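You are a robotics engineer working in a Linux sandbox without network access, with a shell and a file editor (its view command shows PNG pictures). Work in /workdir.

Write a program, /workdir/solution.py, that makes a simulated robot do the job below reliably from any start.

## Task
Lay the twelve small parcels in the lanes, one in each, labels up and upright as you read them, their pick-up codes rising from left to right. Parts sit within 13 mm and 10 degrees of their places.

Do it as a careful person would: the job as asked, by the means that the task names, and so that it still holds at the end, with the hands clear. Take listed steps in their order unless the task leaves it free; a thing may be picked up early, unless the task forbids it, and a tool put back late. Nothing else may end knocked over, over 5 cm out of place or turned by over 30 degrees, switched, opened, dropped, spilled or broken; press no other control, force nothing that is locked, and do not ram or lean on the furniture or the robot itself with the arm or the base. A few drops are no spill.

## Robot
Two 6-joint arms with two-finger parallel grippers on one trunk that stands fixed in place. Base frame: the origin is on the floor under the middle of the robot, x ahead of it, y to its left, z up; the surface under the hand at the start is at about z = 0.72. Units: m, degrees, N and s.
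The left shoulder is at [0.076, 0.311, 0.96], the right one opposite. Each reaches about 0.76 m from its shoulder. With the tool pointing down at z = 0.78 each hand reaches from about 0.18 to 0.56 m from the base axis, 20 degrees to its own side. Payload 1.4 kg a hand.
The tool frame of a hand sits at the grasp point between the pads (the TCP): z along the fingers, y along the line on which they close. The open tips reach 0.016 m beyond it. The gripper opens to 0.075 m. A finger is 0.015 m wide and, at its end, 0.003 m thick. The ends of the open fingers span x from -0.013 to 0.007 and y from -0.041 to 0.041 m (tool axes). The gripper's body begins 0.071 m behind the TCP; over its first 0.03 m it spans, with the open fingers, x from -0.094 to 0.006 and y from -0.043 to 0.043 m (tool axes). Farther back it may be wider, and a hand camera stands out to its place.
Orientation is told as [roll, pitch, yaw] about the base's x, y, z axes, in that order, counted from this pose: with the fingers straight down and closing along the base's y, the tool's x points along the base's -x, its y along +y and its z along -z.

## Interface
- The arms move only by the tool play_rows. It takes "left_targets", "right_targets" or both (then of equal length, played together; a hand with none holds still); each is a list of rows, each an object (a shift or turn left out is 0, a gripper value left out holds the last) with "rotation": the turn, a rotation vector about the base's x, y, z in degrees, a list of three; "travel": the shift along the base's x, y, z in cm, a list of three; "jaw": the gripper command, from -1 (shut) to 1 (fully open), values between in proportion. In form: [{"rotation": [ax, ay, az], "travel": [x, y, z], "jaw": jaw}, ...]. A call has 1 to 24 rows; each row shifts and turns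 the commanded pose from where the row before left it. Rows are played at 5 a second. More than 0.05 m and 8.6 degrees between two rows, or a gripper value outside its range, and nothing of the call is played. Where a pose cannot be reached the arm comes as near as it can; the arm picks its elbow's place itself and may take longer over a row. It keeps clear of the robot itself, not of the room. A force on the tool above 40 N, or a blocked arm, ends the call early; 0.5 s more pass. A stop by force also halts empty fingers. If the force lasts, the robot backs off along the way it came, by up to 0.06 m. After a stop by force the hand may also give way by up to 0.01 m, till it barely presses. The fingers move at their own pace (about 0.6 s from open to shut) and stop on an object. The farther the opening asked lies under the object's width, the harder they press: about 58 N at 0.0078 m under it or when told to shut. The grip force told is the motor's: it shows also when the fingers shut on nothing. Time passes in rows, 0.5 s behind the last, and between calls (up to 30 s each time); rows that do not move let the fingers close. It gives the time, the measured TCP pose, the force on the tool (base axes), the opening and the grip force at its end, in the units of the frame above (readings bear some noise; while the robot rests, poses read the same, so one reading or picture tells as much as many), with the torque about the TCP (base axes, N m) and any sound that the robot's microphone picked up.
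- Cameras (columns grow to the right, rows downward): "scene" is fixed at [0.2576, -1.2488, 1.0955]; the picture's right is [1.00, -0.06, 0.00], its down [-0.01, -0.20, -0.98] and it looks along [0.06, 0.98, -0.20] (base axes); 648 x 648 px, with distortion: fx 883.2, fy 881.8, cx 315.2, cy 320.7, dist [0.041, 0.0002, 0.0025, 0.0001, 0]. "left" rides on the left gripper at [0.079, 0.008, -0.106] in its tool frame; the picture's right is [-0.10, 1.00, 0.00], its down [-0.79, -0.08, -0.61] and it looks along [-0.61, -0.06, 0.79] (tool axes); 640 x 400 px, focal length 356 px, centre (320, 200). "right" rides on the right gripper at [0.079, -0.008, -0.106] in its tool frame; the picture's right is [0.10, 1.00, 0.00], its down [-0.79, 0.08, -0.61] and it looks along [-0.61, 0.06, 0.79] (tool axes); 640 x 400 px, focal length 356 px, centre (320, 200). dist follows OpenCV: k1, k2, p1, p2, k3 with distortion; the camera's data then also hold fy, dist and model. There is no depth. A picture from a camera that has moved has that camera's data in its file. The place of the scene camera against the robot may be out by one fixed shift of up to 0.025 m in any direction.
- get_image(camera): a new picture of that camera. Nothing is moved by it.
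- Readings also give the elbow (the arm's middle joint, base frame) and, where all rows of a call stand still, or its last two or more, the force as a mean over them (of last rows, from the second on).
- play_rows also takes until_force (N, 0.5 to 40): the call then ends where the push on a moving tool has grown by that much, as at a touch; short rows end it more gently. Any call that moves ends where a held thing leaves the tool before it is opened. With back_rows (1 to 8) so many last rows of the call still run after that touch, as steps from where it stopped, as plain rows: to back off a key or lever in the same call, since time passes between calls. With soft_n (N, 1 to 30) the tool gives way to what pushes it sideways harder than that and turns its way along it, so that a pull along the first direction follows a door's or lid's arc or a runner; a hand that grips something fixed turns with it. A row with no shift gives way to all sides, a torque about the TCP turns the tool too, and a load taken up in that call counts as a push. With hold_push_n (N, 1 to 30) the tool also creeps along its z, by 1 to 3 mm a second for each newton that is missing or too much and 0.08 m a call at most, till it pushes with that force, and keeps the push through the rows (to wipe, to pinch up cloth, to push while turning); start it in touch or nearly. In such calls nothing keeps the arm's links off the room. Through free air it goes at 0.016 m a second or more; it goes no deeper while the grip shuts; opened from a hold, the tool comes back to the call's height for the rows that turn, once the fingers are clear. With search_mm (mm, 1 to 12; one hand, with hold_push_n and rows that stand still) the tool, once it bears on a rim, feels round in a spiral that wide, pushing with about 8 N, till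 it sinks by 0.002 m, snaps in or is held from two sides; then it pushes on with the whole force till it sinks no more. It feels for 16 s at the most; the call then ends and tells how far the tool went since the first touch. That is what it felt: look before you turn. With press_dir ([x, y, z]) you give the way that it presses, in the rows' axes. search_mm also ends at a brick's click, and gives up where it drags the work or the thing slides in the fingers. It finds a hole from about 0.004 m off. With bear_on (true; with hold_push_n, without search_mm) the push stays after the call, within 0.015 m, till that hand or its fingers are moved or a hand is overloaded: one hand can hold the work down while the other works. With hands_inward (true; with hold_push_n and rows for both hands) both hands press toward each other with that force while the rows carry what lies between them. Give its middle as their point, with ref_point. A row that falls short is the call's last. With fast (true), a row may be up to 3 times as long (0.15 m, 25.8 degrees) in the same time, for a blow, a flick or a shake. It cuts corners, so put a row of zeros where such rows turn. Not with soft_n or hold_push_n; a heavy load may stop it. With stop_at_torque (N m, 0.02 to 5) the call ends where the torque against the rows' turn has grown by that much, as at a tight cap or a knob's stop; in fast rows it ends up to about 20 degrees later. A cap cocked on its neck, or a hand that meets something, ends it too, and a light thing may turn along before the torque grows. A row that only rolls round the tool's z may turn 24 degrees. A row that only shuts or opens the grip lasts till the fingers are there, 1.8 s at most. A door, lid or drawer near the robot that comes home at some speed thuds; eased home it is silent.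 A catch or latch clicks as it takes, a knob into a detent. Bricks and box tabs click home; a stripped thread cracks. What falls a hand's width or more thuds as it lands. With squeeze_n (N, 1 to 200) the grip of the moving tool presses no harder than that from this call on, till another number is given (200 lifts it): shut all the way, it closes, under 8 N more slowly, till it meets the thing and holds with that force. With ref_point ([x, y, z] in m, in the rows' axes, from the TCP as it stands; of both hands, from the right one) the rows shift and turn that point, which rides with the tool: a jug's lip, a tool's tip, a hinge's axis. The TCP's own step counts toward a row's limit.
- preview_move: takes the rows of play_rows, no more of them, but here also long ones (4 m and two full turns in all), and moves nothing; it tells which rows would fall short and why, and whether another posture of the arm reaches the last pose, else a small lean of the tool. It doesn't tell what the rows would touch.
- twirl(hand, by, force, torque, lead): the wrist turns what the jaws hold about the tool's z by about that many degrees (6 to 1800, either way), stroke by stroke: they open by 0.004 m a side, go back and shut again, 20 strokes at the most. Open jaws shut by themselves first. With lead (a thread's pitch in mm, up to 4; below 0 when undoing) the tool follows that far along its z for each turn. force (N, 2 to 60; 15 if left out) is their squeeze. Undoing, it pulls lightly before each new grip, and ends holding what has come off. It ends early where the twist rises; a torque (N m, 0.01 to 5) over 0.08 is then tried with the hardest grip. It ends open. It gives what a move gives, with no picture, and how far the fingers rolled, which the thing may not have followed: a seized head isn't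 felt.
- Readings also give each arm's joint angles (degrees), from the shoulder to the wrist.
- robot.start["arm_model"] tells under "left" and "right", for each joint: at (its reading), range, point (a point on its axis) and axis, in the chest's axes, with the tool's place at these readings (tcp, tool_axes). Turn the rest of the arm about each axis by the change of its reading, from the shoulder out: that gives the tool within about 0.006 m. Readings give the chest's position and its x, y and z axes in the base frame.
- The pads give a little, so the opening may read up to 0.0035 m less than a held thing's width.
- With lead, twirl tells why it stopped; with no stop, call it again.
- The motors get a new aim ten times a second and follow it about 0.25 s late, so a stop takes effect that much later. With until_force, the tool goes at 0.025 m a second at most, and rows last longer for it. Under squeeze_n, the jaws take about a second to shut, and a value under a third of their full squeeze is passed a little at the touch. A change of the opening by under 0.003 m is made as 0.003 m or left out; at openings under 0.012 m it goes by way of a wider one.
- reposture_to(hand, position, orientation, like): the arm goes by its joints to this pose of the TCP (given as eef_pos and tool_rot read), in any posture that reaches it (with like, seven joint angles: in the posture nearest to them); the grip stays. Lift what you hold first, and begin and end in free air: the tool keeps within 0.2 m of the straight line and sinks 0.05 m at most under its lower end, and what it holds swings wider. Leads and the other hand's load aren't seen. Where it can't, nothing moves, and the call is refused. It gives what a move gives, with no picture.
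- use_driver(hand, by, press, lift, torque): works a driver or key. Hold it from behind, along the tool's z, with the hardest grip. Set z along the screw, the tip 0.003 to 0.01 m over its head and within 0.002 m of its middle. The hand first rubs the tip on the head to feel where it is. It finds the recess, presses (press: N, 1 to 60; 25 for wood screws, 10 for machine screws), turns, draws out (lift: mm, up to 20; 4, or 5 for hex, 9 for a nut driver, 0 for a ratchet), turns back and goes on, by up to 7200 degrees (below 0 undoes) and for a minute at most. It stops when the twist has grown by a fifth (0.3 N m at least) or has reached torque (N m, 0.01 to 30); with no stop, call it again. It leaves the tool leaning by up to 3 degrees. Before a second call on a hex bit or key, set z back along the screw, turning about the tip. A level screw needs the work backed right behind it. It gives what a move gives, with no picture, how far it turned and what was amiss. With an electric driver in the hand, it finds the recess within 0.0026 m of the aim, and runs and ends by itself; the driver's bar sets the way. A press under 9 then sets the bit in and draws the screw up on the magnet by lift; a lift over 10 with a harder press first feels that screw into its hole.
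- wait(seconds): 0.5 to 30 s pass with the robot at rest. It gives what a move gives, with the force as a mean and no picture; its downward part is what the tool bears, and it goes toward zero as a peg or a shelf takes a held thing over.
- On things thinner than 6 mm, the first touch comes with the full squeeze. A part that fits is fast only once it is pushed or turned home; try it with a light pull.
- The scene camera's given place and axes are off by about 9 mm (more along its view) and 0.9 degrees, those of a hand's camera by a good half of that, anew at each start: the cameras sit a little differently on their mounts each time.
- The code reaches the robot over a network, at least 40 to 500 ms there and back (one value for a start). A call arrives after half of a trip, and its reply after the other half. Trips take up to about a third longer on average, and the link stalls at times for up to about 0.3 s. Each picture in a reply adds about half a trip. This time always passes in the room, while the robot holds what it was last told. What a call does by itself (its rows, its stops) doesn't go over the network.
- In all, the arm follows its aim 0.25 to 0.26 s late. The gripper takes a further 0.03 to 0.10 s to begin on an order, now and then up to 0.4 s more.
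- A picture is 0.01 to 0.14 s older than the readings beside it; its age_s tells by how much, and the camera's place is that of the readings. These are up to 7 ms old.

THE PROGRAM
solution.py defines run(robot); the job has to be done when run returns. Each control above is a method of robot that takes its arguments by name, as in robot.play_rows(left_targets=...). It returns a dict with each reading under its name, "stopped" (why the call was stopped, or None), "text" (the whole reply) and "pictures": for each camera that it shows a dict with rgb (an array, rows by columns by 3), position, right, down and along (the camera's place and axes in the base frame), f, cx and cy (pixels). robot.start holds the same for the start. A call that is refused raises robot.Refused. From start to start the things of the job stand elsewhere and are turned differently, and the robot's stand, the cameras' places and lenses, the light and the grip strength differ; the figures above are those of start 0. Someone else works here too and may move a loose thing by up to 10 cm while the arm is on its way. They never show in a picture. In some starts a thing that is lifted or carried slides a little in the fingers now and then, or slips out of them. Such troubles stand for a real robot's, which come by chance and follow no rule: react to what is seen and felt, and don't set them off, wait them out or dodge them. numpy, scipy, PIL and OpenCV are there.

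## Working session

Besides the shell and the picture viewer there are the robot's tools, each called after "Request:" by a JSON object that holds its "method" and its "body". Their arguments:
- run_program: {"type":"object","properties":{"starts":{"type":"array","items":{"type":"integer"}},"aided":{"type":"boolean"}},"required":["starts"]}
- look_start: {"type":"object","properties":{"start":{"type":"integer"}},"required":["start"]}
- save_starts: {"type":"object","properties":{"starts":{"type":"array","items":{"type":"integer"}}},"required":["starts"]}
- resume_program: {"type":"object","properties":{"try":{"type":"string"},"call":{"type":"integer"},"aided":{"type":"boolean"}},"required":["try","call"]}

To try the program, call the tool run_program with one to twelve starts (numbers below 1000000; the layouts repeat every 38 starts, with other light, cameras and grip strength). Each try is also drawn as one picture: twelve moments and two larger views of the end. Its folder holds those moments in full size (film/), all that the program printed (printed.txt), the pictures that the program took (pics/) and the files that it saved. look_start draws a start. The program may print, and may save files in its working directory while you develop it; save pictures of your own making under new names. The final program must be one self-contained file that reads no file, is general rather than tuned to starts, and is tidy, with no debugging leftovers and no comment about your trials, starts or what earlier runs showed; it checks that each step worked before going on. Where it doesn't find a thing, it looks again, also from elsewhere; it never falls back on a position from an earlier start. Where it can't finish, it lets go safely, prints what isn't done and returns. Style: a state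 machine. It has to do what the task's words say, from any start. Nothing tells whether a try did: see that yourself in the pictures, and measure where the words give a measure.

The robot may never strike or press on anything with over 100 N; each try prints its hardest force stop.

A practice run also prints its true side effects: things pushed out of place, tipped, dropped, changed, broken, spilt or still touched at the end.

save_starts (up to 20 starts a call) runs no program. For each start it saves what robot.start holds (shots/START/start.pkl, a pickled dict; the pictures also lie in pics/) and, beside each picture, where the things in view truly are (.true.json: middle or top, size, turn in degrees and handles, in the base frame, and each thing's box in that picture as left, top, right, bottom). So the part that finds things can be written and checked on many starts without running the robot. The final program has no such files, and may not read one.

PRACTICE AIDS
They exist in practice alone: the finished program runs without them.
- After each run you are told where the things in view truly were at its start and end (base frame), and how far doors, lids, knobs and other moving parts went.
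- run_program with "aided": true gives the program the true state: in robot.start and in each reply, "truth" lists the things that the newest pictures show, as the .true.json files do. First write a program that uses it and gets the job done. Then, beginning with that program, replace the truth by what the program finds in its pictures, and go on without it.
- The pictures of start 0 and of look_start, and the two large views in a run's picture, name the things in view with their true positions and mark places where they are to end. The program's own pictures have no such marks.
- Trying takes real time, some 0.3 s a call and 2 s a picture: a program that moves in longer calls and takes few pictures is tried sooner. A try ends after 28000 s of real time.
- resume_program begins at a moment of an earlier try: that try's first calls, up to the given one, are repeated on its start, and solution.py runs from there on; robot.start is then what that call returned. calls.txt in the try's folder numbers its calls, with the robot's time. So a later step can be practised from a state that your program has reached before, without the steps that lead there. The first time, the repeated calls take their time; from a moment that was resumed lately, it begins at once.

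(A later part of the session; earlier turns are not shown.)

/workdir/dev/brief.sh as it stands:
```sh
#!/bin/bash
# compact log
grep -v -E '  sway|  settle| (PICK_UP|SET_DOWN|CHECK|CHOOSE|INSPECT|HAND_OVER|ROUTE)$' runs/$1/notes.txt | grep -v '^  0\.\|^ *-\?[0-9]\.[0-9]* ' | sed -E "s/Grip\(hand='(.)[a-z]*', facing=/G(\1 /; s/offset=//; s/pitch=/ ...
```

```bash
cd /workdir; cat src/50_planner.py; cat src/40_space.py; cat dev/debug.py
```

```text
# ----------------------------------------------------------------------------
# Planning: which grip, and by way of which resting places
#
# A seat is the pose on the floor under a lying parcel's middle. A wrist cannot
# make a half turn and neither arm reaches all lanes, so some parcels are set
# down on the way and taken anew.
# ----------------------------------------------------------------------------

LEAST_PLAY = 0.0035    # between a parcel and each open finger
LEAST_GRASP = 0.030    # height over the seat that keeps the fingertips above the dividers
GRIP_OFFSET = 0.025
EASY_MOVE, EASY_DETOUR = 2.0, 2.7   # costs below which nothing better is sought
CLASP_PLAY = 0.011     # between a parcel's ends and the hands that are to clasp it
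CLASP_LIFT = 0.05
STAND_OFF = 0.08       # from where a hand looks at a parcel held out to it


@dataclass(frozen=True)
class Grip:
    hand: str
    facing: int     # the hand's turn on the parcel
    offset: float   # from the parcel's middle along the hand's x
    pitch: int

    def over_seat(self, parcel):
        height = max(LEAST_GRASP, parcel.size[2] - 0.009)
        return turn("z", self.facing) @ shift(self.offset, 0, height) @ turn("y", self.pitch)


GRIPS = [Grip(hand, facing, offset, pitch) for facing in (0, 180) for hand in SIDE
         for offset in (0.0, -GRIP_OFFSET, GRIP_OFFSET) for pitch in (22, 12, 0, -10, -18, -26, -34)]
TABLE_SEATS = np.array([shift(x, y) @ turn("z", angle) for x in np.arange(-0.245, -0.14, 0.02)
                        for y in np.arange(-0.48, 0.49, 0.024) for angle in range(0, 180, 15)])
OUTLINE = np.array([[x, y, 0.5] for x in np.linspace(-0.5, 0.5, 7) for y in (-0.5, 0, 0.5)])


def lane_seat(lane):
    return shift(0, lane_y(lane), LANE_FLOOR)


def grip_costs(space, parcel, seats):
    """What each grip (columns) costs at each seat (rows); infinite where it cannot be had."""
    costs, gap = np.full((len(seats), len(GRIPS)), np.inf), parcel.size[1] + 2 * LEAST_PLAY
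    for column, grip in enumerate(GRIPS):
        poses = seats @ grip.over_seat(parcel)
        turning, clearance = space.room(grip.hand, poses, gap)
        setbacks = space.setbacks(grip.hand, poses)
        poses[:, 2, 3] = np.maximum(poses[:, 2, 3], CARRY_HEIGHT)
        turning = np.minimum(turning, joint_room(space.calibration.joints(grip.hand, poses)))
        cost = (0.5 + abs(grip.pitch + 5) / 300 + 5 * abs(grip.offset) + 1.5 * setbacks
                + 0.04 * np.maximum(12 - turning, 0)
                + 50 * np.maximum(0.006 - clearance, 0) + 300 * np.maximum(-clearance, 0))
        costs[:, column] = np.where((turning > 2.5) & (clearance > -0.004), cost, np.inf)
    return costs


def seat_clearance(parcel, seats, others):
    """How far the parcel would lie from the nearest other one at each seat."""
    outline = apply(seats, OUTLINE * [*parcel.size[:2], 0.03])
    return np.min([np.ones(len(seats))] + [outside((other.pose, other.size), outline).min(axis=1)
                                           for other in others], axis=0)


def in_lane(space, parcel, lane):
    """The other parcels that keep one out of a lane."""
    return [other for other in space.without(parcel).parcels
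            if seat_clearance(parcel, lane_seat(lane)[None], [other])[0] < 0.004]


def resting_seats(space, parcel):
    """The free seats on the table and in the lanes, both ways round, and the grips' costs there."""
    outline = apply(TABLE_SEATS, OUTLINE * parcel.size)
    on_table = ((outline[..., 0] > TABLE_FRONT + 0.006) & (outline[..., 0] < RACK_FRONT - 0.008)
                & (abs(outline[..., 1]) < TABLE_END - 0.01)).all(axis=1)
    seats = np.r_[TABLE_SEATS[on_table], [lane_seat(lane) for lane in range(LANES)]]
    clearance = seat_clearance(parcel, seats, space.parcels)
    seats, clearance = seats[clearance > 0.010], clearance[clearance > 0.010]
    costs = grip_costs(space, parcel, seats)
    costs += (10 * np.maximum(0.03 - clearance, 0) + 0.3 * (seats[:, 2, 3] > 0))[:, None]
    return np.r_[seats, seats @ turn("z", 180)], np.r_[costs, np.roll(costs, len(GRIPS) // 2, axis=1)]


def routes(space, parcel, lane, direct=True, rests=True):
    """For each grip: the cost of bringing a parcel so held to its lane, and where to lay it next.

    With `direct` that may be the lane, if it is free; with `rests` a seat on the way.
    """
    goal, blockers = lane_seat(lane), in_lane(space, parcel, lane)
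    final = grip_costs(space.without(parcel, *blockers), parcel, goal[None])[0]
    costs = final + (0 if direct and not blockers else np.inf)
    nexts = np.tile(goal, (len(GRIPS), 1, 1))
    if rests:
        seats, at_rest = resting_seats(space.without(parcel), parcel)
        detour = 0.2 * sum(np.linalg.norm((seats - end)[:, :2, 3], axis=1) for end in (parcel.pose, goal))
        onward = final
        for _ in range(3):
            by_seat = at_rest + (np.minimum((at_rest + onward).min(axis=1), 20) + detour)[:, None]
            onward = np.minimum(final, by_seat.min(axis=0, initial=np.inf))
        better = by_seat.min(axis=0, initial=np.inf) < costs
        if better.any():
            costs[better], nexts[better] = by_seat.min(axis=0)[better], seats[by_seat.argmin(axis=0)[better]]
    return costs, nexts


def meeting(space, parcel, giving, taking):
    """The poses of two hands that hold a parcel between them from opposite faces, or None."""
    middles = np.array([shift(x, y, z) for z in np.arange(0.15, 0.27, 0.02)
                        for x in np.arange(-0.26, -0.02, 0.02) for y in np.arange(-0.18, 0.09, 0.03)])
    poses, ease = [], np.full(len(middles), 8.0)
    for grip in (giving, taking):
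        poses.append(middles @ turn("x", -90 * SIDE[grip.hand]) @ shift(z=-parcel.size[2] / 2)
                     @ turn("z", grip.facing) @ grip.over_seat(parcel))
        for back in (0.0, STAND_OFF):
            turning, clearance = space.room(grip.hand, poses[-1] @ shift(z=back), WIDEST)
            ease = np.minimum(ease, np.where(clearance > 0.03, turning, -1))
    best = np.argmax(np.where(ease > 3, ease - 50 * middles[:, 2, 3] - 10 * middles[:, 0, 3], -99))
    return (poses[0][best], poses[1][best]) if ease[best] > 3 else None


def clasp(space, parcel):
    """For a parcel lying crosswise: both shut hands' poses at its ends and a free seat, or None."""
    space = space.without(parcel)
    middle = parcel.pose @ shift(z=0.006) @ turn("z", 90 if parcel.pose[1, 0] < 0 else -90)
    for x in (-0.005, -0.16, -0.2):
        seat = shift(x, parcel.pose[1, 3]) @ turn("z", heading(parcel.pose))
        seat[2, 3] = floor_under(seat)
        carried, poses = shift(*(seat - parcel.seat)[:3, 3]), {}
        for hand, side in SIDE.items():
            ends = np.array([middle @ shift(y=side * (parcel.size[0] / 2 + CLASP_PLAY))
                             @ turn("z", side * yaw) @ turn("x", -side * 12) @ turn("y", pitch)
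                             @ shift(z=-FINGERTIP[2]) for yaw in (0, 8) for pitch in (-41, -44)])
            turning, clearance = np.minimum(space.room(hand, ends, 0.0),
                                            space.room(hand, carried @ ends, 0.0))
            fits = (turning > 2.5) & (clearance > 0.002)
            if fits.any():
                poses[hand] = ends[np.argmax(fits)]
        if len(poses) == 2 and seat_clearance(parcel, seat[None], space.parcels) > 0.015:
            return poses, seat
    return None


def pick_costs(space, parcel):
    return grip_costs(space.without(parcel), parcel, parcel.seat[None])[0]


def next_move(space, parcels, waiting, lane_of):
    """The cheapest useful move: parcel, grip and seat (None for one to be turned over), or None."""
    picks = {parcel: pick_costs(space, parcel) for parcel in parcels}
    turnovers = [(cost, parcel, grip, None) for parcel in waiting if not parcel.face_up
                 for cost, grip in zip(picks[parcel], GRIPS) if grip.offset > 0 and cost < np.inf]
    if turnovers:
        return min(turnovers, key=lambda move: move[0])[1:]
    movable = [parcel for parcel in parcels if parcel.face_up and picks[parcel].min() < np.inf]
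    ready = [parcel for parcel in waiting if parcel in movable]
    blockers = {parcel: in_lane(space, parcel, lane_of(parcel)) for parcel in ready}
    perched = [parcel for parcel in ready if not parcel.flat]
    free = [parcel for parcel in ready if not blockers[parcel]]
    in_the_way = [parcel for parcel in ready if any(parcel in own for own in blockers.values())]
    crowding = [parcel for parcel in movable for stuck in waiting
                if picks[stuck].min() == np.inf and apart(parcel.pose, stuck.pose)[0] < 0.2
                and pick_costs(space.without(parcel), stuck).min() < np.inf]
    for group, direct, rests in ((perched, True, True), (free, True, False), (free, True, True),
                                 (in_the_way, False, True), (crowding, False, True)):
        moves = []
        for parcel in group:
            costs, seats = routes(space, parcel, lane_of(parcel), direct, rests)
            best = np.argmin(picks[parcel] + costs)
            moves.append((picks[parcel][best] + costs[best], parcel, GRIPS[best], seats[best]))
            if rests and moves[-1][0] < EASY_DETOUR:
                break
        if moves and min(move[0] for move in moves) < (np.inf if rests else EASY_MOVE):
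            return min(moves, key=lambda move: move[0])[1:]
    return None
# ----------------------------------------------------------------------------
# Free space: where a hand can be, and the ways between such poses
# ----------------------------------------------------------------------------

WIDEST = 0.075         # the gripper's opening
CARRY_HEIGHT = 0.115   # of the grasp point, with a parcel clear above all others

# Up a finger: z, its thickness there and how far it reaches along x.
FINGER_LEVELS = [(-0.016, 0.0030, 0.007), (-0.003, 0.0050, 0.018), (0.010, 0.0073, 0.030),
                 (0.022, 0.0120, 0.045), (0.034, 0.0175, 0.065), (0.048, 0.0240, 0.095)]
# Balls (x, y, z, radius) round the gripper's body, its camera and the wrist.
BODY_BALLS = np.array([[x, y, z, 0.012] for x in (-0.002, 0.090) for y in (-0.04, 0.04)
                       for z in (0.075, 0.100)] + [[-0.086, 0, 0.110, 0.024], [*WRIST_IN_HAND, 0.05]])
WRIST_MOTOR = (0.076, -0.012, 0.036)  # ahead of the wrist, above it, radius; it does not roll


def block(xs, ys, zs):
    low, high = np.array([xs, ys, zs]).T
    return shift(*(low + high) / 2), high - low


def outside(box, points):
    """The distance of points from a box (pose, size), below zero inside it."""
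    beyond = abs(apply(inverse(box[0]), points)) - box[1] / 2
    return np.linalg.norm(np.maximum(beyond, 0), axis=-1) + np.minimum(beyond.max(axis=-1), 0)


def hand_balls(gap):
    fingers = [[x, side * (gap / 2 + thickness), z, 0.0] for z, thickness, reach in FINGER_LEVELS
               for x in np.linspace(-0.007, reach, 3) for side in (1, -1)]
    return np.r_[fingers, BODY_BALLS]


class Space:
    """The arms' obstacles: the furniture and some parcels; and the grasps (hand, pose) that failed."""

    def __init__(self, calibration, parcels, failures=()):
        self.calibration, self.parcels, self.failures = calibration, parcels, failures
        stand, stand_size = block((-0.3, 0.170), (-0.46, 0.46), (0.0, 0.870))
        side_wall, side_wall_size = block((-1.0, 1.0), (0.68, 1.0), (0.0, 2.0))
        self.boxes = [(parcel.pose, parcel.size) for parcel in parcels] + [
            (calibration.base @ stand, stand_size), (calibration.base @ side_wall, side_wall_size),
            block((WALL, 1.0), (-2.0, 2.0), (-1.0, 2.0)),
            block((TABLE_FRONT, WALL), (-TABLE_END, TABLE_END), (-0.1, 0.0)),
            block((-0.082, RACK_BACK), (-RACK_END, RACK_END), (0.0, DIVIDER_TOP)),
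            block((0.065, RACK_BACK), (-RACK_END, RACK_END), (0.0, 0.027))]

    def without(self, *parcels):
        return Space(self.calibration, [parcel for parcel in self.parcels if parcel not in parcels],
                     self.failures)

    def setbacks(self, hand, poses):
        """For each pose, how often a grasp much like it has failed."""
        count = np.zeros(len(poses))
        for failed in (pose for own, pose in self.failures if own == hand):
            off = inverse(failed) @ poses
            count += (np.linalg.norm(off[:, :3, 3], axis=1) < 0.012) & (np.trace(off, 0, 1, 2) > 3.95)
        return count

    def room(self, hand, poses, gap, load=()):
        """For each pose, the degrees left to a joint's limit and the metres left to an obstacle."""
        joints = self.calibration.joints(hand, poses)
        turning, clearance = joint_room(joints), np.full(len(poses), -1.0)
        near, roll = poses[turning > 0], np.radians(joints[turning > 0, 5])
        balls = np.r_[hand_balls(gap), np.reshape(load, (-1, 4))]
        ahead, above, radius = WRIST_MOTOR
        motor = WRIST_IN_HAND + np.c_[ahead * np.cos(roll), -ahead * np.sin(roll), above + 0 * roll]
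        middles = np.concatenate([apply(near, balls[:, :3]), apply(near, motor[:, None])], axis=1)
        least = np.ones(len(near))
        for box in self.boxes:
            close = outside(box, near[:, :3, 3]) < (0.13 if box[1].max() < 0.2 else 1.0)
            gaps = outside(box, middles[close]) - np.r_[balls[:, 3], radius]
            least[close] = np.minimum(least[close], gaps.min(axis=1))
        clearance[turning > 0] = least
        return turning, clearance

    def arcs(self, hand, start, end):
        """Ways from pose to pose: straight, as the joints would go, and both with a rise."""
        first, last = self.calibration.joints(hand, np.array([start, end]))
        shares = np.linspace(0, 1, 21)[:, None]
        swung = np.array([self.calibration.hand_pose(hand, q) for q in first + shares * (last - first)])
        straight = swung.copy()
        straight[:, :3, 3] = start[:3, 3] + shares * (end - start)[:3, 3]
        for rise, way in itertools.product((0.0, 0.04, 0.09), (straight, swung)):
            yield np.array([shift(z=rise * math.sin(math.pi * share) ** 0.5) @ pose
                            for share, pose in zip(shares[:-1, 0], way)] + [end])

    def way(self, hand, start, end, gap, load=()):
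        """The first of the arcs that keeps well clear, or else the clearest."""
        ways = []
        for way in self.arcs(hand, start, end):
            clearance = self.room(hand, way, gap, load)[1]
            if clearance.min() >= min(0.015, clearance[0] - 0.002, clearance[-1] - 0.002) > 0:
                return way
            ways.append((clearance[1:-1].min(), way))
        return max(ways, key=lambda entry: entry[0])[1]

    def viewpoint(self, hand, target, yaw=0.0, pitch=0.0, roll=0.0, distance=0.21):
        """A pose near the one asked for from which the hand's camera sees a point, or None."""
        poses, costs = [], []
        for swing, lean, ray, farther in itertools.product(
                (0, -25, 25, -50, 50), range(-42, 19, 6), (21, 28, 35), (0.0, 0.04, 0.08)):
            attitude = turn("z", yaw + swing) @ turn("y", pitch + lean) @ turn("x", roll)
            poses.append(shift(*target) @ attitude @ turn("y", -ray) @ shift(z=distance + farther)
                         @ turn("y", ray) @ shift(*-CAMERA_MOUNT[hand][:3, 3]))
            costs.append(abs(swing) + abs(lean) + 2 * (ray - 21) + 200 * farther)
        poses = np.array(poses)
        turning, clearance = self.room(hand, poses, WIDEST)
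        costs = np.array(costs) + 0.5 * np.maximum(45 - self.calibration.joints(hand, poses)[:, 2], 0)
        fits = (turning > 4) & (clearance > 0.015) & (poses[:, 2, 3] > CARRY_HEIGHT - 0.015)
        return poses[fits][np.argmin(costs[fits])] if fits.any() else None

    def vantage(self, hand, near, target, gap):
        """A pose a little before or behind the one given that has a point well within the picture."""
        ahead = levelled(near)[:3, 0]
        poses = np.array([shift(*ahead * step) @ near
                          for step in sorted(np.arange(-0.06, 0.061, 0.01), key=abs)])
        sights = [apply(inverse(pose @ self.calibration.mount(hand)), target) for pose in poses]
        in_view = np.array([-0.32 < down / along < 0.12 for _, down, along in sights])
        turning, clearance = self.room(hand, poses, gap)
        return poses[np.argmax(in_view & (turning > 2) & (clearance > 0.004))]


# DEBUG
import pickle, time
MM = np.array([1e3, 1e3, 1e3, 1, 1, 1])
np.set_printoptions(precision=1, suppress=True, linewidth=250)
_T0 = time.time(); _LOG = open('notes.txt', 'w'); _PICS = []; _CALLS = [0]
def note(job, *a):
    arms = getattr(job, 'arms', job)
    if a[0] == 'parcels':
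        a = ('parcels', len(a[1]), ''.join('\n        %s%s n=%d %s yaw %.1f tilt %.0f %s' % (''.join(map(str, p.code or '?')), 'c' * int(p.carton), p.sightings, p.pose[:3, 3] * 1e3, heading(p.pose), math.degrees(math.acos(min(1, max(-1, p.pose[2, 2])))), p.size * 1e3) for p in sorted(a[1], key=lambda p: p.code or (9,))))
    with np.printoptions(precision=3 if a[0] in ('calibration', 'move', 'onward') else 1):
        print('%4d %4.0f %6.1f' % (_CALLS[0], time.time() - _T0, arms.reading.get('t', 0)), *[round(float(x), 4) if isinstance(x, (float, np.floating)) else x for x in a], file=_LOG, flush=True)
    if a[0] in ('INSPECT', 'SURVEY', 'PICK_UP', 'CHECK', 'CHOOSE', 'SET_DOWN', 'HAND_OVER', 'RECOVER', 'LIFT_OUT'):
        with open('states.pkl', 'ab') as f:
            pickle.dump(dict(call=_CALLS[0], state=a[0], values=arms.calibration.values, guess=arms.calibration.guess, parcels=[(p.pose, p.size.copy(), p.carton, p.code, p.slant) for p in job.parcels],
                             chosen=job.parcels.index(job.parcel) if job.parcel in job.parcels else None, grip=job.grip and tuple(vars(job.grip).values()), seat=job.seat, hold=job.hold), f)
class _Spy:
    def __init__(s, r): s._r = r; s.start = s.last = r.start; s.Refused = r.Refused
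    def __getattr__(s, n):
        def call(**k):
            _CALLS[0] += 1
            r = getattr(s._r, n)(**k)
            if n == 'get_image':
                p = dict(r['pictures'][k['camera']]); p['rgb'] = cv2.imencode('.jpg', p['rgb'], [cv2.IMWRITE_JPEG_QUALITY, 97, cv2.IMWRITE_JPEG_SAMPLING_FACTOR, cv2.IMWRITE_JPEG_SAMPLING_FACTOR_444])[1]
                with open('views.pkl', 'ab') as f: pickle.dump((_CALLS[0], k['camera'], p, s.last[k['camera'] + '_finger_gap']), f)
            else:
                s.last = r
                odd = [l for l in r['text'].split('\n') if any(w in l for w in ('reach', 'sound', 'short', 'thud', 'left the', 'stopp', 'slid', 'slip'))]
                if odd or r['stopped']: print('   !', _CALLS[0], r['stopped'], odd, file=_LOG, flush=True)
            return r
        return call
def run(robot):
    Job(_Spy(robot)).run()
```

```bash
cd /workdir; grep -v '  sway' runs/012_start35/notes.txt | head -50 | cut -c1-1500; ls runs/012_start35/film
```

```text
   0    0    0.0 ORIENT
   3    4    2.1 SURVEY
  47   83   48.8 calibration True [ 0.463  0.052  0.204  0.002  0.003  0.001 -0.138 -1.117  0.215  1.32   0.524  1.611 -0.063 -1.555 -1.231 -0.661  0.004 -0.001 -0.005 -0.573  0.121  0.223 -0.002 -0.002 -0.001  0.269 -1.102  0.146  1.668 -0.458  0.932  0.124 -4.139 -1.34  -0.508
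  0.004  0.005 -0.004  0.152  0.225 -0.076]
  47  140   48.8 parcels 12 
        7012 n=5 [-180.9 -176.3   15.8] yaw 0.2 tilt 0 [124.   56.   31.6]
        7021c n=2 [  98.8 -163.9   16.6] yaw -90.3 tilt 0 [116.   52.   33.2]
        7035 n=9 [-178.8   77.9   14. ] yaw 160.9 tilt 0 [124.  56.  28.]
        7053 n=5 [-194.5 -379.1   20.3] yaw -16.7 tilt 0 [124.   56.   40.7]
        7120 n=5 [-166.5  431.4   17.8] yaw -62.7 tilt 0 [124.   56.   35.5]
        7146 n=3 [ -0.3 324.7  26.8] yaw 0.0 tilt 0 [124.   56.   29.5]
        7280 n=3 [-191.7  306.5   18.3] yaw 0.1 tilt 0 [124.   56.   36.6]
        7304 n=3 [-0.8 35.5 26. ] yaw -0.1 tilt 0 [124.  56.  28.]
        7340c n=5 [-170.5 -272.5   16.2] yaw -176.3 tilt 0 [116.   52.   32.5]
        7415 n=4 [-188.   -17.9   19.5] yaw -3.7 tilt 0 [124.  56.  39.]
        ?c n=0 [-189.3  208.    15.1] yaw 158.7 tilt 180 [113.3  50.9  30.2]
        ?c n=0 [-183.7  -98.    22.4] yaw 2.0 tilt 180 [116.6  47.3  44.9]
  47  140   48.8 CHOOSE
  47  140   48.8 LIFT_OUT
  48  162   83.4   settle [ 3.6  0.5  2.5 -0.1 -0.1  0.3] 74.9439 [-0.6, 0.6, -0.6]
  49  164   84.7   settle [ 0.6 -0.4  0.5 -0.3 -0.   0.2] 74.9461 [-0.4, 1.2, -0.7]
  50  167   87.6   settle [-2.1 -0.7 -0.3  0.1  0.2 -0.1] 75.4696 [-1.6, 1.3, 0.8]
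  50  167   87.6   settle [ 3.8  0.4  1.3 -0.2 -0.5  0.1] 109.1863 [-0.3, -0.1, 0.4]
  51  168   88.9   settle [-1.1 -0.4  0.4  0.2 -0.1 -0.3] 109.8654 [-2.0, -0.8, -0.5]
  52  171   91.8   settle [-1.8  0.2 -0.3 -0.1  0.4 -0. ] 110.0373 [0.9, -0.4, 0.1]
  53  176   96.8 clasped [array([-95.9,  -7.8,  17.1,  10.8,  -0.4,   3.9]), array([-83.5,  20.9,  36.5,  -6.7,  -4.7,  -6.8])] t: 96.8
left_eef_pos: [0.4591, -0.0635, 0.7801]
left_tool_rot: [-7.6, -46.0, 10.2]
left_contact_force: [-3.5, 9.9, 10.5]
left_wrist_torque: [-0.07, 0.12, -0.07]
left_finger_gap: 0.0
left_gripper_force: 39.3
left_joint angles: [49.2, 50.0, 0.0, 88.2, 7.1, 123.2, 45.6]
left_elbow: [0.205, 0.132, 1.1299]
right_eef_pos: [0.474, -0.1628, 0.7964]
right_tool_rot: [5.5, -51.0, -7.9]
right_contact_force: [-1.0, -8.0, 6.9]
right_wrist_torque: [-0.06, 0.05, 0.06]
right_finger_gap: 0.0
right_gripper_force: 36.4
right_joint angles: [23.4, 28.0, 0.0, 131.9, -28.6, 108.7, 20.2]
right_elbow: [0.192, -0.243, 1.1928]
left joints allow a turn about the tool's z of: [170.0, -70.0]
right joints allow a turn about the tool's z of: [90.0, -140.0]
chest position: [-0.0004, 0.0, 0.9601]
chest axes: [[1.0, 0.0, 0.0004], [0.0, 1.0, -0.0001], [-0.0004, 0.0001, 1.0]]
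  54  180   99.6 STOP the left hand fell short
  54  180   99.6 RECOVER
   ! 55 stopped in row 3 (left hand): the arm was blocked (hand on something outside); the commanded pose is now the measured one ['left hand out of reach, approached as far as the arm can: row 3 (row 3: the arm would meet the other arm; short by 0.007 m and 0.0 degrees)', 'stopped in row 3 (left hand): the arm was blocked (hand on something outside); the commanded pose is now the measured one']
  55  182  100.7 STOP stopped in row 3 (left hand): the arm was blocked (hand on something outside); the commanded pose is now the measured one
00_0s.png
01_8s.png
02_19s.png
03_25s.png
04_37s.png
05_43s.png
06_83s.png
07_89s.png
08_102s.png
09_108s.png
10_121s.png
11_125s.png
```

View /workdir/runs/012_start35/film.png

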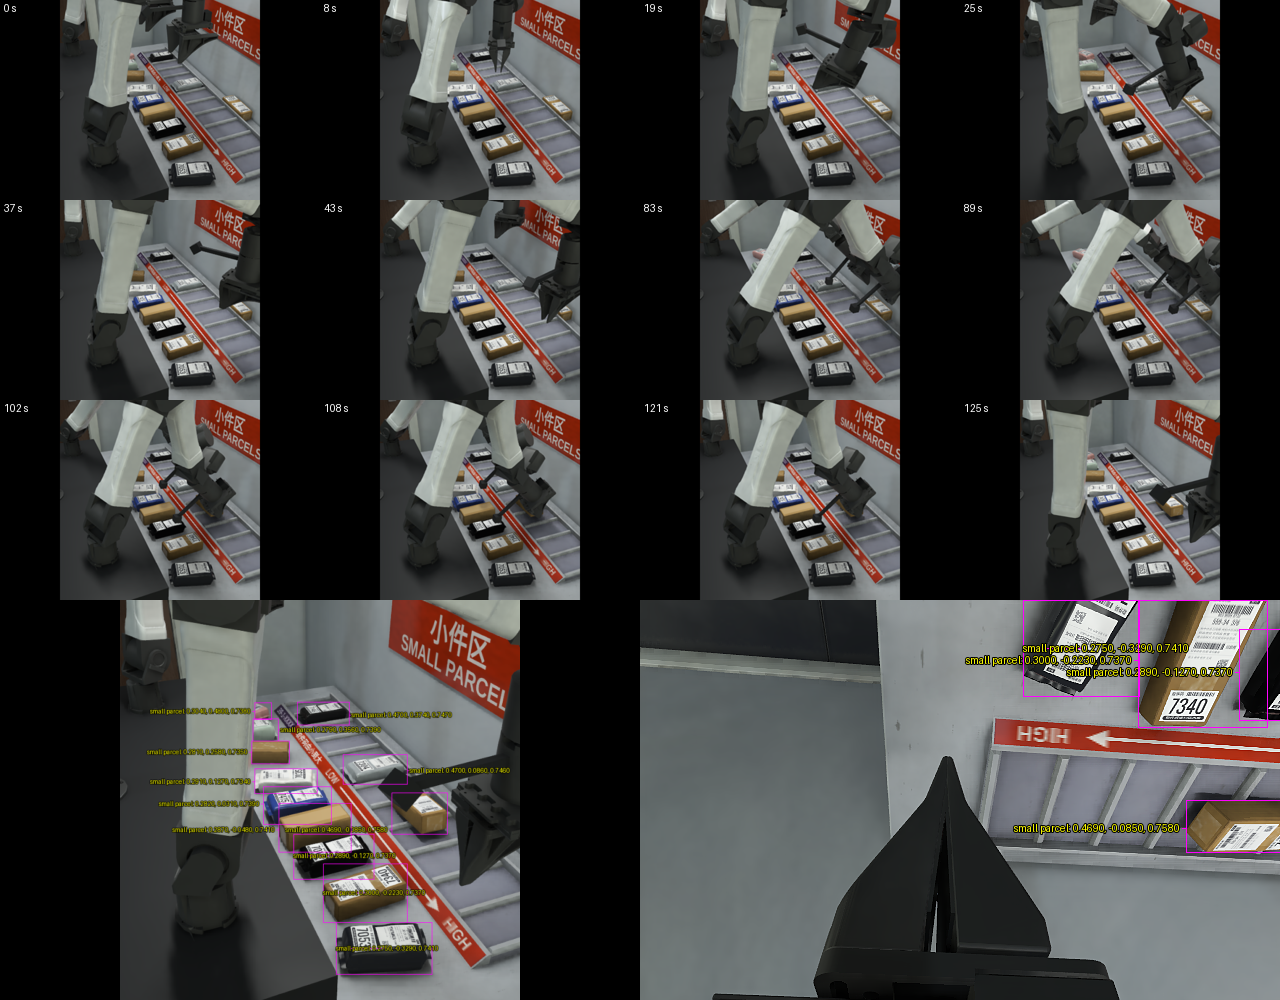

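```bash
cd /workdir; for k in 1 2 3; do echo == $k; n=runs/012_start$k/notes.txt; echo "moves $(grep -c ' move ' $n) labelFalse $(grep -c 'label False' $n) label $(grep -c ' label ' $n) heldFalse $(grep -c 'held False' $n) held $(grep -c ' held ' $n) jam $(grep -c ' jam ' $n) surveys $(grep -c ' SURVEY' $n)"; grep -E 'STOP|!|RECOVER|jam|SURVEY|parcels' $n | cut -c1-220; cat runs/012_start$k/printed.txt; done
```

```text
== 1
moves 20 labelFalse 0 label 38 heldFalse 0 held 20 jam 0 surveys 2
   3    5    2.1 SURVEY
  49  152   58.1 parcels 12 
 358  953  755.0 SURVEY
 402 1047  814.0 parcels 12 
All parcels lie in their lanes.
== 2
moves 22 labelFalse 2 label 42 heldFalse 1 held 21 jam 0 surveys 3
   3    5    2.5 SURVEY
  49  144   59.0 parcels 12 
 366  949  764.5 SURVEY
 412 1046  820.1 parcels 12 
 441 1119  902.5 SURVEY
 485 1184  957.6 parcels 12 
All parcels lie in their lanes.
== 3
moves 25 labelFalse 0 label 42 heldFalse 0 held 31 jam 0 surveys 7
   3    5    2.2 SURVEY
  47  154   67.7 parcels 12 
   ! 53 stopped in row 5 (left hand): the held thing left the tool; the commanded pose is now the measured one ['stopped in row 5 (left hand): the held thing left the tool; the commanded pose is now the measured one']
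  53  187  110.2 STOP stopped in row 5 (left hand): the held thing left the tool; the commanded pose is now the measured one
  53  187  110.2 RECOVER
  54  189  113.2 SURVEY
  98  280  175.7 parcels 12 
   ! 159 stopped in row 7 (right hand): the held thing left the tool; the commanded pose is now the measured one ['stopped in row 7 (right hand): the held thing left the tool; the commanded pose is now the measured one']
 159  473  347.9 STOP stopped in row 7 (right hand): the held thing left the tool; the commanded pose is now the measured one
 159  473  347.9 RECOVER
 160  476  352.2 SURVEY
 204  564  415.4 parcels 12 
   ! 273 stopped in row 3 (right hand): the held thing left the tool; the commanded pose is now the measured one ['stopped in row 3 (right hand): the held thing left the tool; the commanded pose is now the measured one']
 273  750  596.5 STOP stopped in row 3 (right hand): the held thing left the tool; the commanded pose is now the measured one
 273  750  596.5 RECOVER
 274  754  600.2 SURVEY
 318  859  662.7 parcels 12 
   ! 326 stopped in row 3 (right hand): the held thing left the tool; the commanded pose is now the measured one ['heard: thud', 'stopped in row 3 (right hand): the held thing left the tool; the commanded pose is now the
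 326  895  705.4 STOP stopped in row 3 (right hand): the held thing left the tool; the commanded pose is now the measured one
 326  895  705.4 RECOVER
 327  898  709.1 SURVEY
 371  992  771.8 parcels 12 
   ! 452 stopped in row 3 (left hand): the held thing left the tool; the commanded pose is now the measured one ['stopped in row 3 (left hand): the held thing left the tool; the commanded pose is now the measured one']
 452 1182  979.1 STOP stopped in row 3 (left hand): the held thing left the tool; the commanded pose is now the measured one
 452 1182  979.1 RECOVER
 454 1186  985.1 SURVEY
 498 1257 1046.3 parcels 12 
 632 1582 1352.1 SURVEY
 678 1696 1421.5 parcels 12 
PICK_UP ended early: stopped in row 5 (left hand): the held thing left the tool; the commanded pose is now the measured one
PICK_UP ended early: stopped in row 7 (right hand): the held thing left the tool; the commanded pose is now the measured one
SET_DOWN ended early: stopped in row 3 (right hand): the held thing left the tool; the commanded pose is now the measured one
SET_DOWN ended early: stopped in row 3 (right hand): the held thing left the tool; the commanded pose is now the measured one
SET_DOWN ended early: stopped in row 3 (left hand): the held thing left the tool; the commanded pose is now the measured one
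All parcels lie in their lanes.
```

```bash
cd /workdir; bash dev/brief.sh 012_start3 | cut -c1-140 | sed -n '1,400p' | grep -E 'move|STOP|shut|down|parcels|  70|  71|  72|  73|  74|^ 7|^ \?|False' | head -150
```

```text
 47 154 67.7 parcels 12 
 7012 n=5 [-189.4 -190.5 15.7] yaw -1.9 tilt 0 [124. 56. 31.4]
 7021c n=4 [ 1.5 -178.6 29. ] yaw 0.0 tilt 0 [116. 52. 33.9]
 7035 n=3 [-206.5 110.2 13.1] yaw 174.4 tilt 0 [124. 56. 26.3]
 7053 n=5 [-197.9 -467.8 19.8] yaw -138.9 tilt 0 [124. 56. 39.6]
 7120 n=5 [-158.7 454.6 17.8] yaw -139.1 tilt 0 [124. 56. 35.5]
 7146 n=4 [ -2.9 328.1 26.8] yaw -0.2 tilt 0 [124. 56. 29.6]
 7280 n=5 [-190.5 312.6 18.4] yaw 136.5 tilt 0 [124. 56. 36.8]
 7304 n=4 [ 1.4 36.4 26. ] yaw 2.0 tilt 0 [124. 56. 28.]
 7340c n=5 [-215.2 -280.3 16.4] yaw -168.7 tilt 0 [116. 52. 32.8]
 7415 n=4 [-181.9 -1.8 19.1] yaw -7.6 tilt 0 [124. 56. 38.1]
 ?c n=0 [-198.3 197.8 15.2] yaw 0.7 tilt 180 [113.2 50.6 30.4]
 ?c n=0 [-199.8 -100.7 21.7] yaw -11.6 tilt 180 [117.3 47.3 43.5]
 47 155 67.7 move None [-0.198 0.198 0.015] 1 G(l 0, 0.025, 0) False
 52 184 107.9 shut [-0.8 0.9 -1.7 0.1 0.3 -0.2] 0.0517 20.8
 53 187 110.2 STOP stopped in row 5 (left hand): the held thing left the tool; the commanded pose is now the measured one
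 98 280 175.7 parcels 12 
 7012 n=5 [-189.6 -190.4 15.7] yaw -1.9 tilt 0 [124. 56. 31.4]
 7021c n=4 [ 1.1 -178.3 29. ] yaw 0.1 tilt 0 [116. 52. 34.]
 7035 n=4 [-207. 109.5 13. ] yaw 174.5 tilt 0 [124. 56. 26.1]
 7053 n=4 [-198.1 -467.9 19.8] yaw -138.9 tilt 0 [124. 56. 39.6]
 7120 n=5 [-158.6 454.4 17.8] yaw -139.1 tilt 0 [124. 56. 35.5]
 7146 n=4 [ -2.9 328.6 26.8] yaw -0.1 tilt 0 [124. 56. 29.6]
 7280 n=5 [-190.5 312.3 18.4] yaw 136.4 tilt 0 [124. 56. 36.9]
 7304 n=3 [ 0.9 36.3 26. ] yaw 2.1 tilt 0 [124. 56. 28.]
 7340c n=5 [-215.3 -280.5 16.4] yaw -168.7 tilt 0 [116. 52. 32.8]
 7415 n=4 [-182.2 -1.7 19.1] yaw -7.5 tilt 0 [124. 56. 38.2]
 ?c n=0 [-197. 198.8 15.2] yaw 0.2 tilt 180 [113.5 50.6 30.4]
 ?c n=0 [-199.8 -100.9 21.8] yaw 168.5 tilt 180 [117.5 46.8 43.6]
 98 282 175.7 move None [-0.197 0.199 0.015] 0 G(l 0, 0.025, 0) False
 105 311 210.7 shut [-0.2 0.4 -1.7 0.1 0.1 0. ] 0.0517 21.4
 120 376 254.1 down [ 1.3 0.1 0.3 -0. 0.1 -0.2] [-1.4, 0.1, -0.8]
 123 383 257.6 move None [-0.2 -0.101 0.022] 168 G(l 180, 0.025, -10) False
 131 398 278.0 shut [-0.1 -0.5 -1. -0.1 -0.2 -0.2] 0.0502 21.5
 149 453 325.3 down [-0.4 -0.3 -1. -0. 0. -0.1] [-1.0, -0.3, 0.8]
 152 460 329.1 move 7415 [-0.182 -0.002 0.019] -8 G(r 0, 0.0, -18) (([ 0. , -0.396, 0.012]), 0)
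 158 471 344.4 shut [ 0.1 -1. 0. 0.2 -0.1 -0.1] 0.0538 22.2
 159 473 347.9 STOP stopped in row 7 (right hand): the held thing left the tool; the commanded pose is now the measured one
 204 564 415.4 parcels 12 
 7012 n=4 [-189.3 -190.5 15.7] yaw -1.8 tilt 0 [124. 56. 31.4]
 7021c n=3 [ 1.6 -178.5 29. ] yaw 0.1 tilt 0 [116. 52. 33.9]
 7035 n=3 [-206.8 110.2 13. ] yaw 174.3 tilt 0 [124. 56. 26.]
 7053 n=5 [-198. -468. 19.7] yaw -139.0 tilt 0 [124. 56. 39.5]
 7102c n=5 [-205.2 -361. 15.3] yaw 14.9 tilt 0 [113.5 52.7 30.6]
 7120 n=4 [-158.6 454.6 17.8] yaw -139.2 tilt 0 [124. 56. 35.5]
 7146 n=2 [ -2.5 329.9 26.8] yaw 0.1 tilt 0 [124. 56. 29.6]
 7208c n=3 [ 0.1 -107.9 33.3] yaw 0.3 tilt 0 [117.5 51.2 42.6]
 7280 n=5 [-190.4 312.2 18.4] yaw 136.5 tilt 0 [124. 56. 36.8]
 7304 n=5 [ 1.5 35.8 25.9] yaw 1.9 tilt 0 [124. 56. 27.9]
 7340c n=5 [-215.1 -280.3 16.4] yaw -168.7 tilt 0 [116. 52. 32.7]
 7415 n=4 [-182.9 -35.1 19.2] yaw -49.1 tilt 0 [124. 54.8 38.4]
 204 567 415.4 move 7415 [-0.183 -0.035 0.019] -49 G(r 0, 0.0, -18) (([ 0. , -0.396, 0.012]), 0)
 209 594 451.0 shut [-0.8 -1.2 -3.7 -0.4 -0.1 0.4] 0.0538 22.0
 215 610 464.2 down [ 0.4 0.5 1. -0.1 0.1 0. ] [-0.6, -0.5, -1.2]
 218 617 467.8 move 7012 [-0.189 -0.191 0.016] -2 G(l 0, 0.0, -26) (([0. , 0.396, 0.012]), 0)
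 225 631 488.4 shut [ 0. 1.1 -1.3 -0. 0.1 -0.1] 0.0517 21.2
 230 645 501.0 down [ 0.6 0.4 0.2 -0. -0.4 -0.2] [0.2, 0.3, -0.6]
 233 652 504.8 move 7146 [-0.002 0.33 0.027] 0 G(l 0, 0.0, -34) (([ 0. , -0.036, 0.012]), 0)
 239 662 518.6 shut [ 1.6 -0.7 0.4 0.1 -0.3 -0.2] 0.0508 22.3
 245 677 531.1 down [ 1. 0.5 0.5 0.1 0.1 -0. ] [-0.2, 0.7, -0.2]
 248 685 534.8 move 7340 [-0.215 -0.28 0.016] -169 G(r 180, 0.0, 0) (([-0.205, -0.24 , 0. ]), 105)
 254 699 554.7 shut [ 1.1 1.1 -0.8 -0. -0.3 -0. ] 0.0517 22.6
 260 719 567.7 down [ 0.3 0.6 1.5 0.2 -0. -0.1] [0.0, -0.5, -0.4]
 263 725 571.1 move 7340 [-0.205 -0.24 0.017] 105 G(r 0, 0.0, -18) (([ 0. , -0.324, 0.012]), 0)
 271 745 592.6 shut [-0.1 0.6 -2. 0.1 0.1 0. ] 0.0517 22.9
 273 750 596.5 STOP stopped in row 3 (right hand): the held thing left the tool; the commanded pose is now the measured one
 318 859 662.7 parcels 12 
 7012 n=3 [ 3.1 396.1 28.2] yaw 0.6 tilt 0 [124. 52.7 32.4]
 7021c n=4 [ 1.5 -178.4 29. ] yaw 0.1 tilt 0 [116. 52. 33.9]
 7035 n=4 [-207. 110.8 13.1] yaw 174.2 tilt 0 [124. 56. 26.1]
 7053 n=5 [-198. -467.9 19.7] yaw -138.9 tilt 0 [124. 56. 39.5]
 7102c n=5 [-205.1 -361. 15.2] yaw 14.9 tilt 0 [113.5 52.7 30.4]
 7120 n=4 [-158.6 454.5 17.8] yaw -139.1 tilt 0 [124. 56. 35.6]
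 7146 n=6 [ 1.9 -40. 26.9] yaw 1.8 tilt 0 [124. 51.8 29.7]
 7208c n=4 [ 0.3 -106.1 33.1] yaw 0.4 tilt 0 [117.5 51.2 42.1]
 7280 n=5 [-190.4 312.5 18.4] yaw 136.5 tilt 0 [124. 56. 36.8]
 7304 n=5 [ 1.3 36.1 26. ] yaw 2.0 tilt 0 [124. 56. 27.9]
 7340c n=4 [-200.2 -237.3 16.6] yaw 98.7 tilt 0 [116. 52.7 33.3]
 7415 n=3 [ 0. -393.9 30.8] yaw -0.3 tilt 0 [124. 54.8 37.5]
 318 861 662.7 move 7340 [-0.2 -0.237 0.017] 99 G(r 0, 0.0, -34) (([ 0. , -0.324, 0.012]), 0)
 324 890 701.0 shut [-0.9 -0.5 -0.9 -0.3 0.2 -0.1] 0.0517 22.4
 326 895 705.4 STOP stopped in row 3 (right hand): the held thing left the tool; the commanded pose is now the measured one
 371 992 771.8 parcels 12 
 7012 n=3 [ 2.7 395.8 28.2] yaw 0.4 tilt 0 [124. 52.7 32.4]
 7021c n=4 [ 1.1 -178.4 29. ] yaw 0.1 tilt 0 [116. 52. 33.9]
 7035 n=4 [-207.1 109.8 13. ] yaw 174.4 tilt 0 [124. 56. 26.]
 7053 n=4 [-198.1 -467.8 19.8] yaw -138.9 tilt 0 [124. 56. 39.5]
 7102c n=5 [-205.2 -361.1 15.2] yaw 14.9 tilt 0 [113.5 52.7 30.3]
 7120 n=5 [-158.7 454.4 17.8] yaw -139.2 tilt 0 [124. 56. 35.6]
 7146 n=3 [ 2. -41. 26.8] yaw 1.7 tilt 0 [124. 51.8 29.6]
 7208c n=4 [ -0.3 -105.9 32.9] yaw 0.4 tilt 0 [117.5 51.2 41.8]
 7280 n=5 [-190.5 312.3 18.4] yaw 136.4 tilt 0 [124. 56. 36.8]
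 7304 n=3 [ 0.5 36.6 26. ] yaw 2.1 tilt 0 [124. 56. 27.9]
 7340c n=5 [-188.3 -242.1 16.7] yaw 94.4 tilt 0 [116. 52.7 33.3]
 7415 n=4 [ 0. -393.8 30.7] yaw -0.3 tilt 0 [124. 54.8 37.4]
 371 995 771.8 move 7340 [-0.188 -0.242 0.017] 94 G(r 0, -0.025, -10) (([ 0. , -0.324, 0.012]), 0)
 376 1020 807.1 shut [-1.1 1.2 -1.2 0.4 -0. 0. ] 0.0517 23.0
 381 1033 818.5 down [-0.4 -1.1 -0.3 -0.2 -0.1 -0.2] [0.7, -0.2, -0.4]
 384 1042 822.1 move 7102 [-0.205 -0.361 0.015] 15 G(r 0, 0.0, 0) (([-0.145, -0.144, 0. ]), -75)
 389 1056 837.4 shut [ 0.5 -0.2 -1.9 -0.2 0.2 -0. ] 0.0517 22.0
 394 1071 849.3 down [-1. -0.1 -0.2 0.1 -0.1 0. ] [-0.9, 0.4, 0.9]
 397 1076 853.2 move 7102 [-0.146 -0.143 0.015] -75 G(l 0, 0.0, -18) (([0. , 0.108, 0.012]), 0)
 403 1089 872.5 shut [-0.8 -0.5 -0.7 0.1 0.2 -0.1] 0.0517 21.9
 408 1100 883.4 down [ 0.5 0.5 1.5 -0. -0.1 0.5] [-0.1, -0.6, 0.6]
 413 1107 889.2 move 7021 [ 0.001 -0.178 0.029] 0 G(r 0, 0.0, -18) (([-0.165, 0. , 0. ]), 0)
 420 1120 908.9 shut [ 0.2 -1.6 -1. -0.2 0.1 0.2] 0.0498 21.9
 426 1131 920.7 down [ 1.3 0.3 2.2 0. -0.1 -0.1] [-0.5, -0.7, 0.6]
 429 1136 924.5 move 7021 [-0.163 0.003 0.018] 0 G(l 0, 0.0, -18) (([0. , 0.324, 0.012]), 0)
 435 1147 942.5 shut [ 1.5 0.5 -0.8 0.2 0.1 0.2] 0.0498 20.9
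 440 1159 953.6 down [-0.5 -0.9 -1.2 -0.2 0. -0.1] [-2.4, -0.4, -0.7]
 443 1166 957.3 move 7280 [-0.19 0.312 0.018] 136 G(l 180, 0.0, 0) (([-0.145, -0.024, 0. ]), 90)
 448 1174 970.5 shut [-1.7 -0.2 -1.2 -0. 0.1 -0.3] 0.0546 21.5
 452 1182 979.1 STOP stopped in row 3 (left hand): the held thing left the tool; the commanded pose is now the measured one
 498 1257 1046.3 parcels 12 
 7012 n=4 [ 3.6 395.3 28.2] yaw 0.4 tilt 0 [124. 52.7 32.3]
 7021c n=4 [ 1.5 324.5 29.8] yaw -0.1 tilt 0 [116. 50.8 35.7]
 7035 n=3 [-206.6 110.1 13. ] yaw 174.4 tilt 0 [124. 56. 25.9]
 7053 n=5 [-197.9 -467.9 19.7] yaw -139.0 tilt 0 [124. 56. 39.5]
 7102c n=4 [ 0.7 106. 27.4] yaw -0.2 tilt 0 [113.5 52.7 30.8]
 7120 n=4 [-158.6 454.5 17.8] yaw -139.1 tilt 0 [124. 56. 35.6]
 7146 n=4 [ 2. -40.8 26.7] yaw 1.7 tilt 0 [124. 51.8 29.4]
 7208c n=3 [ 0.4 -106.1 32.7] yaw 0.4 tilt 0 [117.5 51.2 41.5]
 7280 n=5 [-145.7 -20.2 18.4] yaw 78.2 tilt 0 [124. 55.6 36.8]
 7304 n=5 [ 1.1 36.1 26. ] yaw 1.9 tilt 0 [124. 56. 27.9]
 7340c n=3 [ -1.2 -325.7 28.5] yaw -0.6 tilt 0 [116. 52.7 32.9]
 7415 n=3 [ 0.7 -394.4 30.5] yaw -0.4 tilt 0 [124. 54.8 37.1]
 498 1258 1046.3 move 7280 [-0.146 -0.02 0.018] 78 G(r 0, 0.0, -18) (([ 0. , -0.18 , 0.012]), 0)
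 503 1277 1071.0 shut [-2. 2.2 -1.8 0.3 0.8 0. ] 0.0546 21.2
 509 1291 1083.6 down [ 0.5 -0.1 0.5 -0.1 0.2 0.2] [1.4, 0.1, -1.5]
 512 1297 1087.2 move 7053 [-0.198 -0.468 0.02 ] -139 G(r 180, 0.0, 0) (([-0.145, -0.12 , 0. ]), -90)
 518 1308 1102.9 shut [ 1.9 0. -0.1 0.1 0.1 0.4] 0.0517 22.6
 523 1323 1114.1 down [ 0. -0.2 0.4 0. 0.2 0.2] [-0.2, 0.2, 0.3]
 526 1328 1117.6 move 7053 [-0.146 -0.12 0.02 ] -90 G(l 0, 0.0, -18) (([0. , 0.18 , 0.012]), 0)
 532 1341 1136.2 shut [-0.6 -0. -1.4 -0.2 0.2 -0.2] 0.0517 21.8
 538 1354 1149.7 down [ 0.6 0.4 1.4 -0. -0.1 0. ] [-0.9, 0.1, -0.8]
 541 1360 1153.2 move 7035 [-0.207 0.11 0.013] 174 G(l 180, 0.0, 0) (([-0.165, 0.144, 0. ]), 60)
 546 1372 1166.9 shut [ 0.4 -0.7 -0.6 -0.2 -0.1 0.2] 0.0548 21.8
 552 1390 1180.8 down [ 0.6 -1. -0.3 -0.1 -0.2 -0.1] [-0.1, 0.2, 0.5]
 555 1396 1184.3 move 7035 [-0.163 0.142 0.014] 61 G(l 0, 0.0, -18) (([0. , 0.252, 0.012]), 0)
 561 1412 1201.0 shut [ 0.1 0.6 -1.2 -0.2 -0. 0. ] 0.0548 22.1
 567 1430 1213.6 down [-0.1 -0.1 -0.1 -0.1 0.3 0.1] [-0.6, -0.5, -1.0]
 570 1436 1217.0 move 7304 [0.001 0.036 0.026] 2 G(l 0, 0.0, -26) (([-0.165, -0.12 , 0. ]), 0)
 576 1449 1232.3 shut [-0.6 1.5 -1.8 0.1 0.4 0.3] 0.0508 21.7
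 582 1464 1244.0 down [-0.1 0.8 0.4 0.2 0. 0. ] [-0.1, 0.2, -0.5]
 585 1469 1247.5 move 7304 [-0.166 -0.122 0.015] 0 G(r 0, 0.0, -18) (([ 0. , -0.252, 0.012]), 0)
 591 1481 1265.1 shut [ 2.1 -0.3 1.4 -0.1 -0.6 0.1] 0.0508 21.7
 596 1493 1275.4 down [-1.3 0.1 -1.2 -0.1 0.5 0.3] [-0.2, -0.4, -0.6]
 599 1500 1278.9 move 7120 [-0.159 0.455 0.018] -139 G(l 180, 0.0, 0) (([-0.145, 0.384, 0. ]), 90)
 605 1514 1296.3 shut [-0.3 0. -1.1 0.1 0.4 -0.1] 0.0536 21.8
 611 1536 1310.3 down [ 0.2 0.1 1.6 -0. 0.3 -0. ] [0.0, -0.5, -0.2]
```

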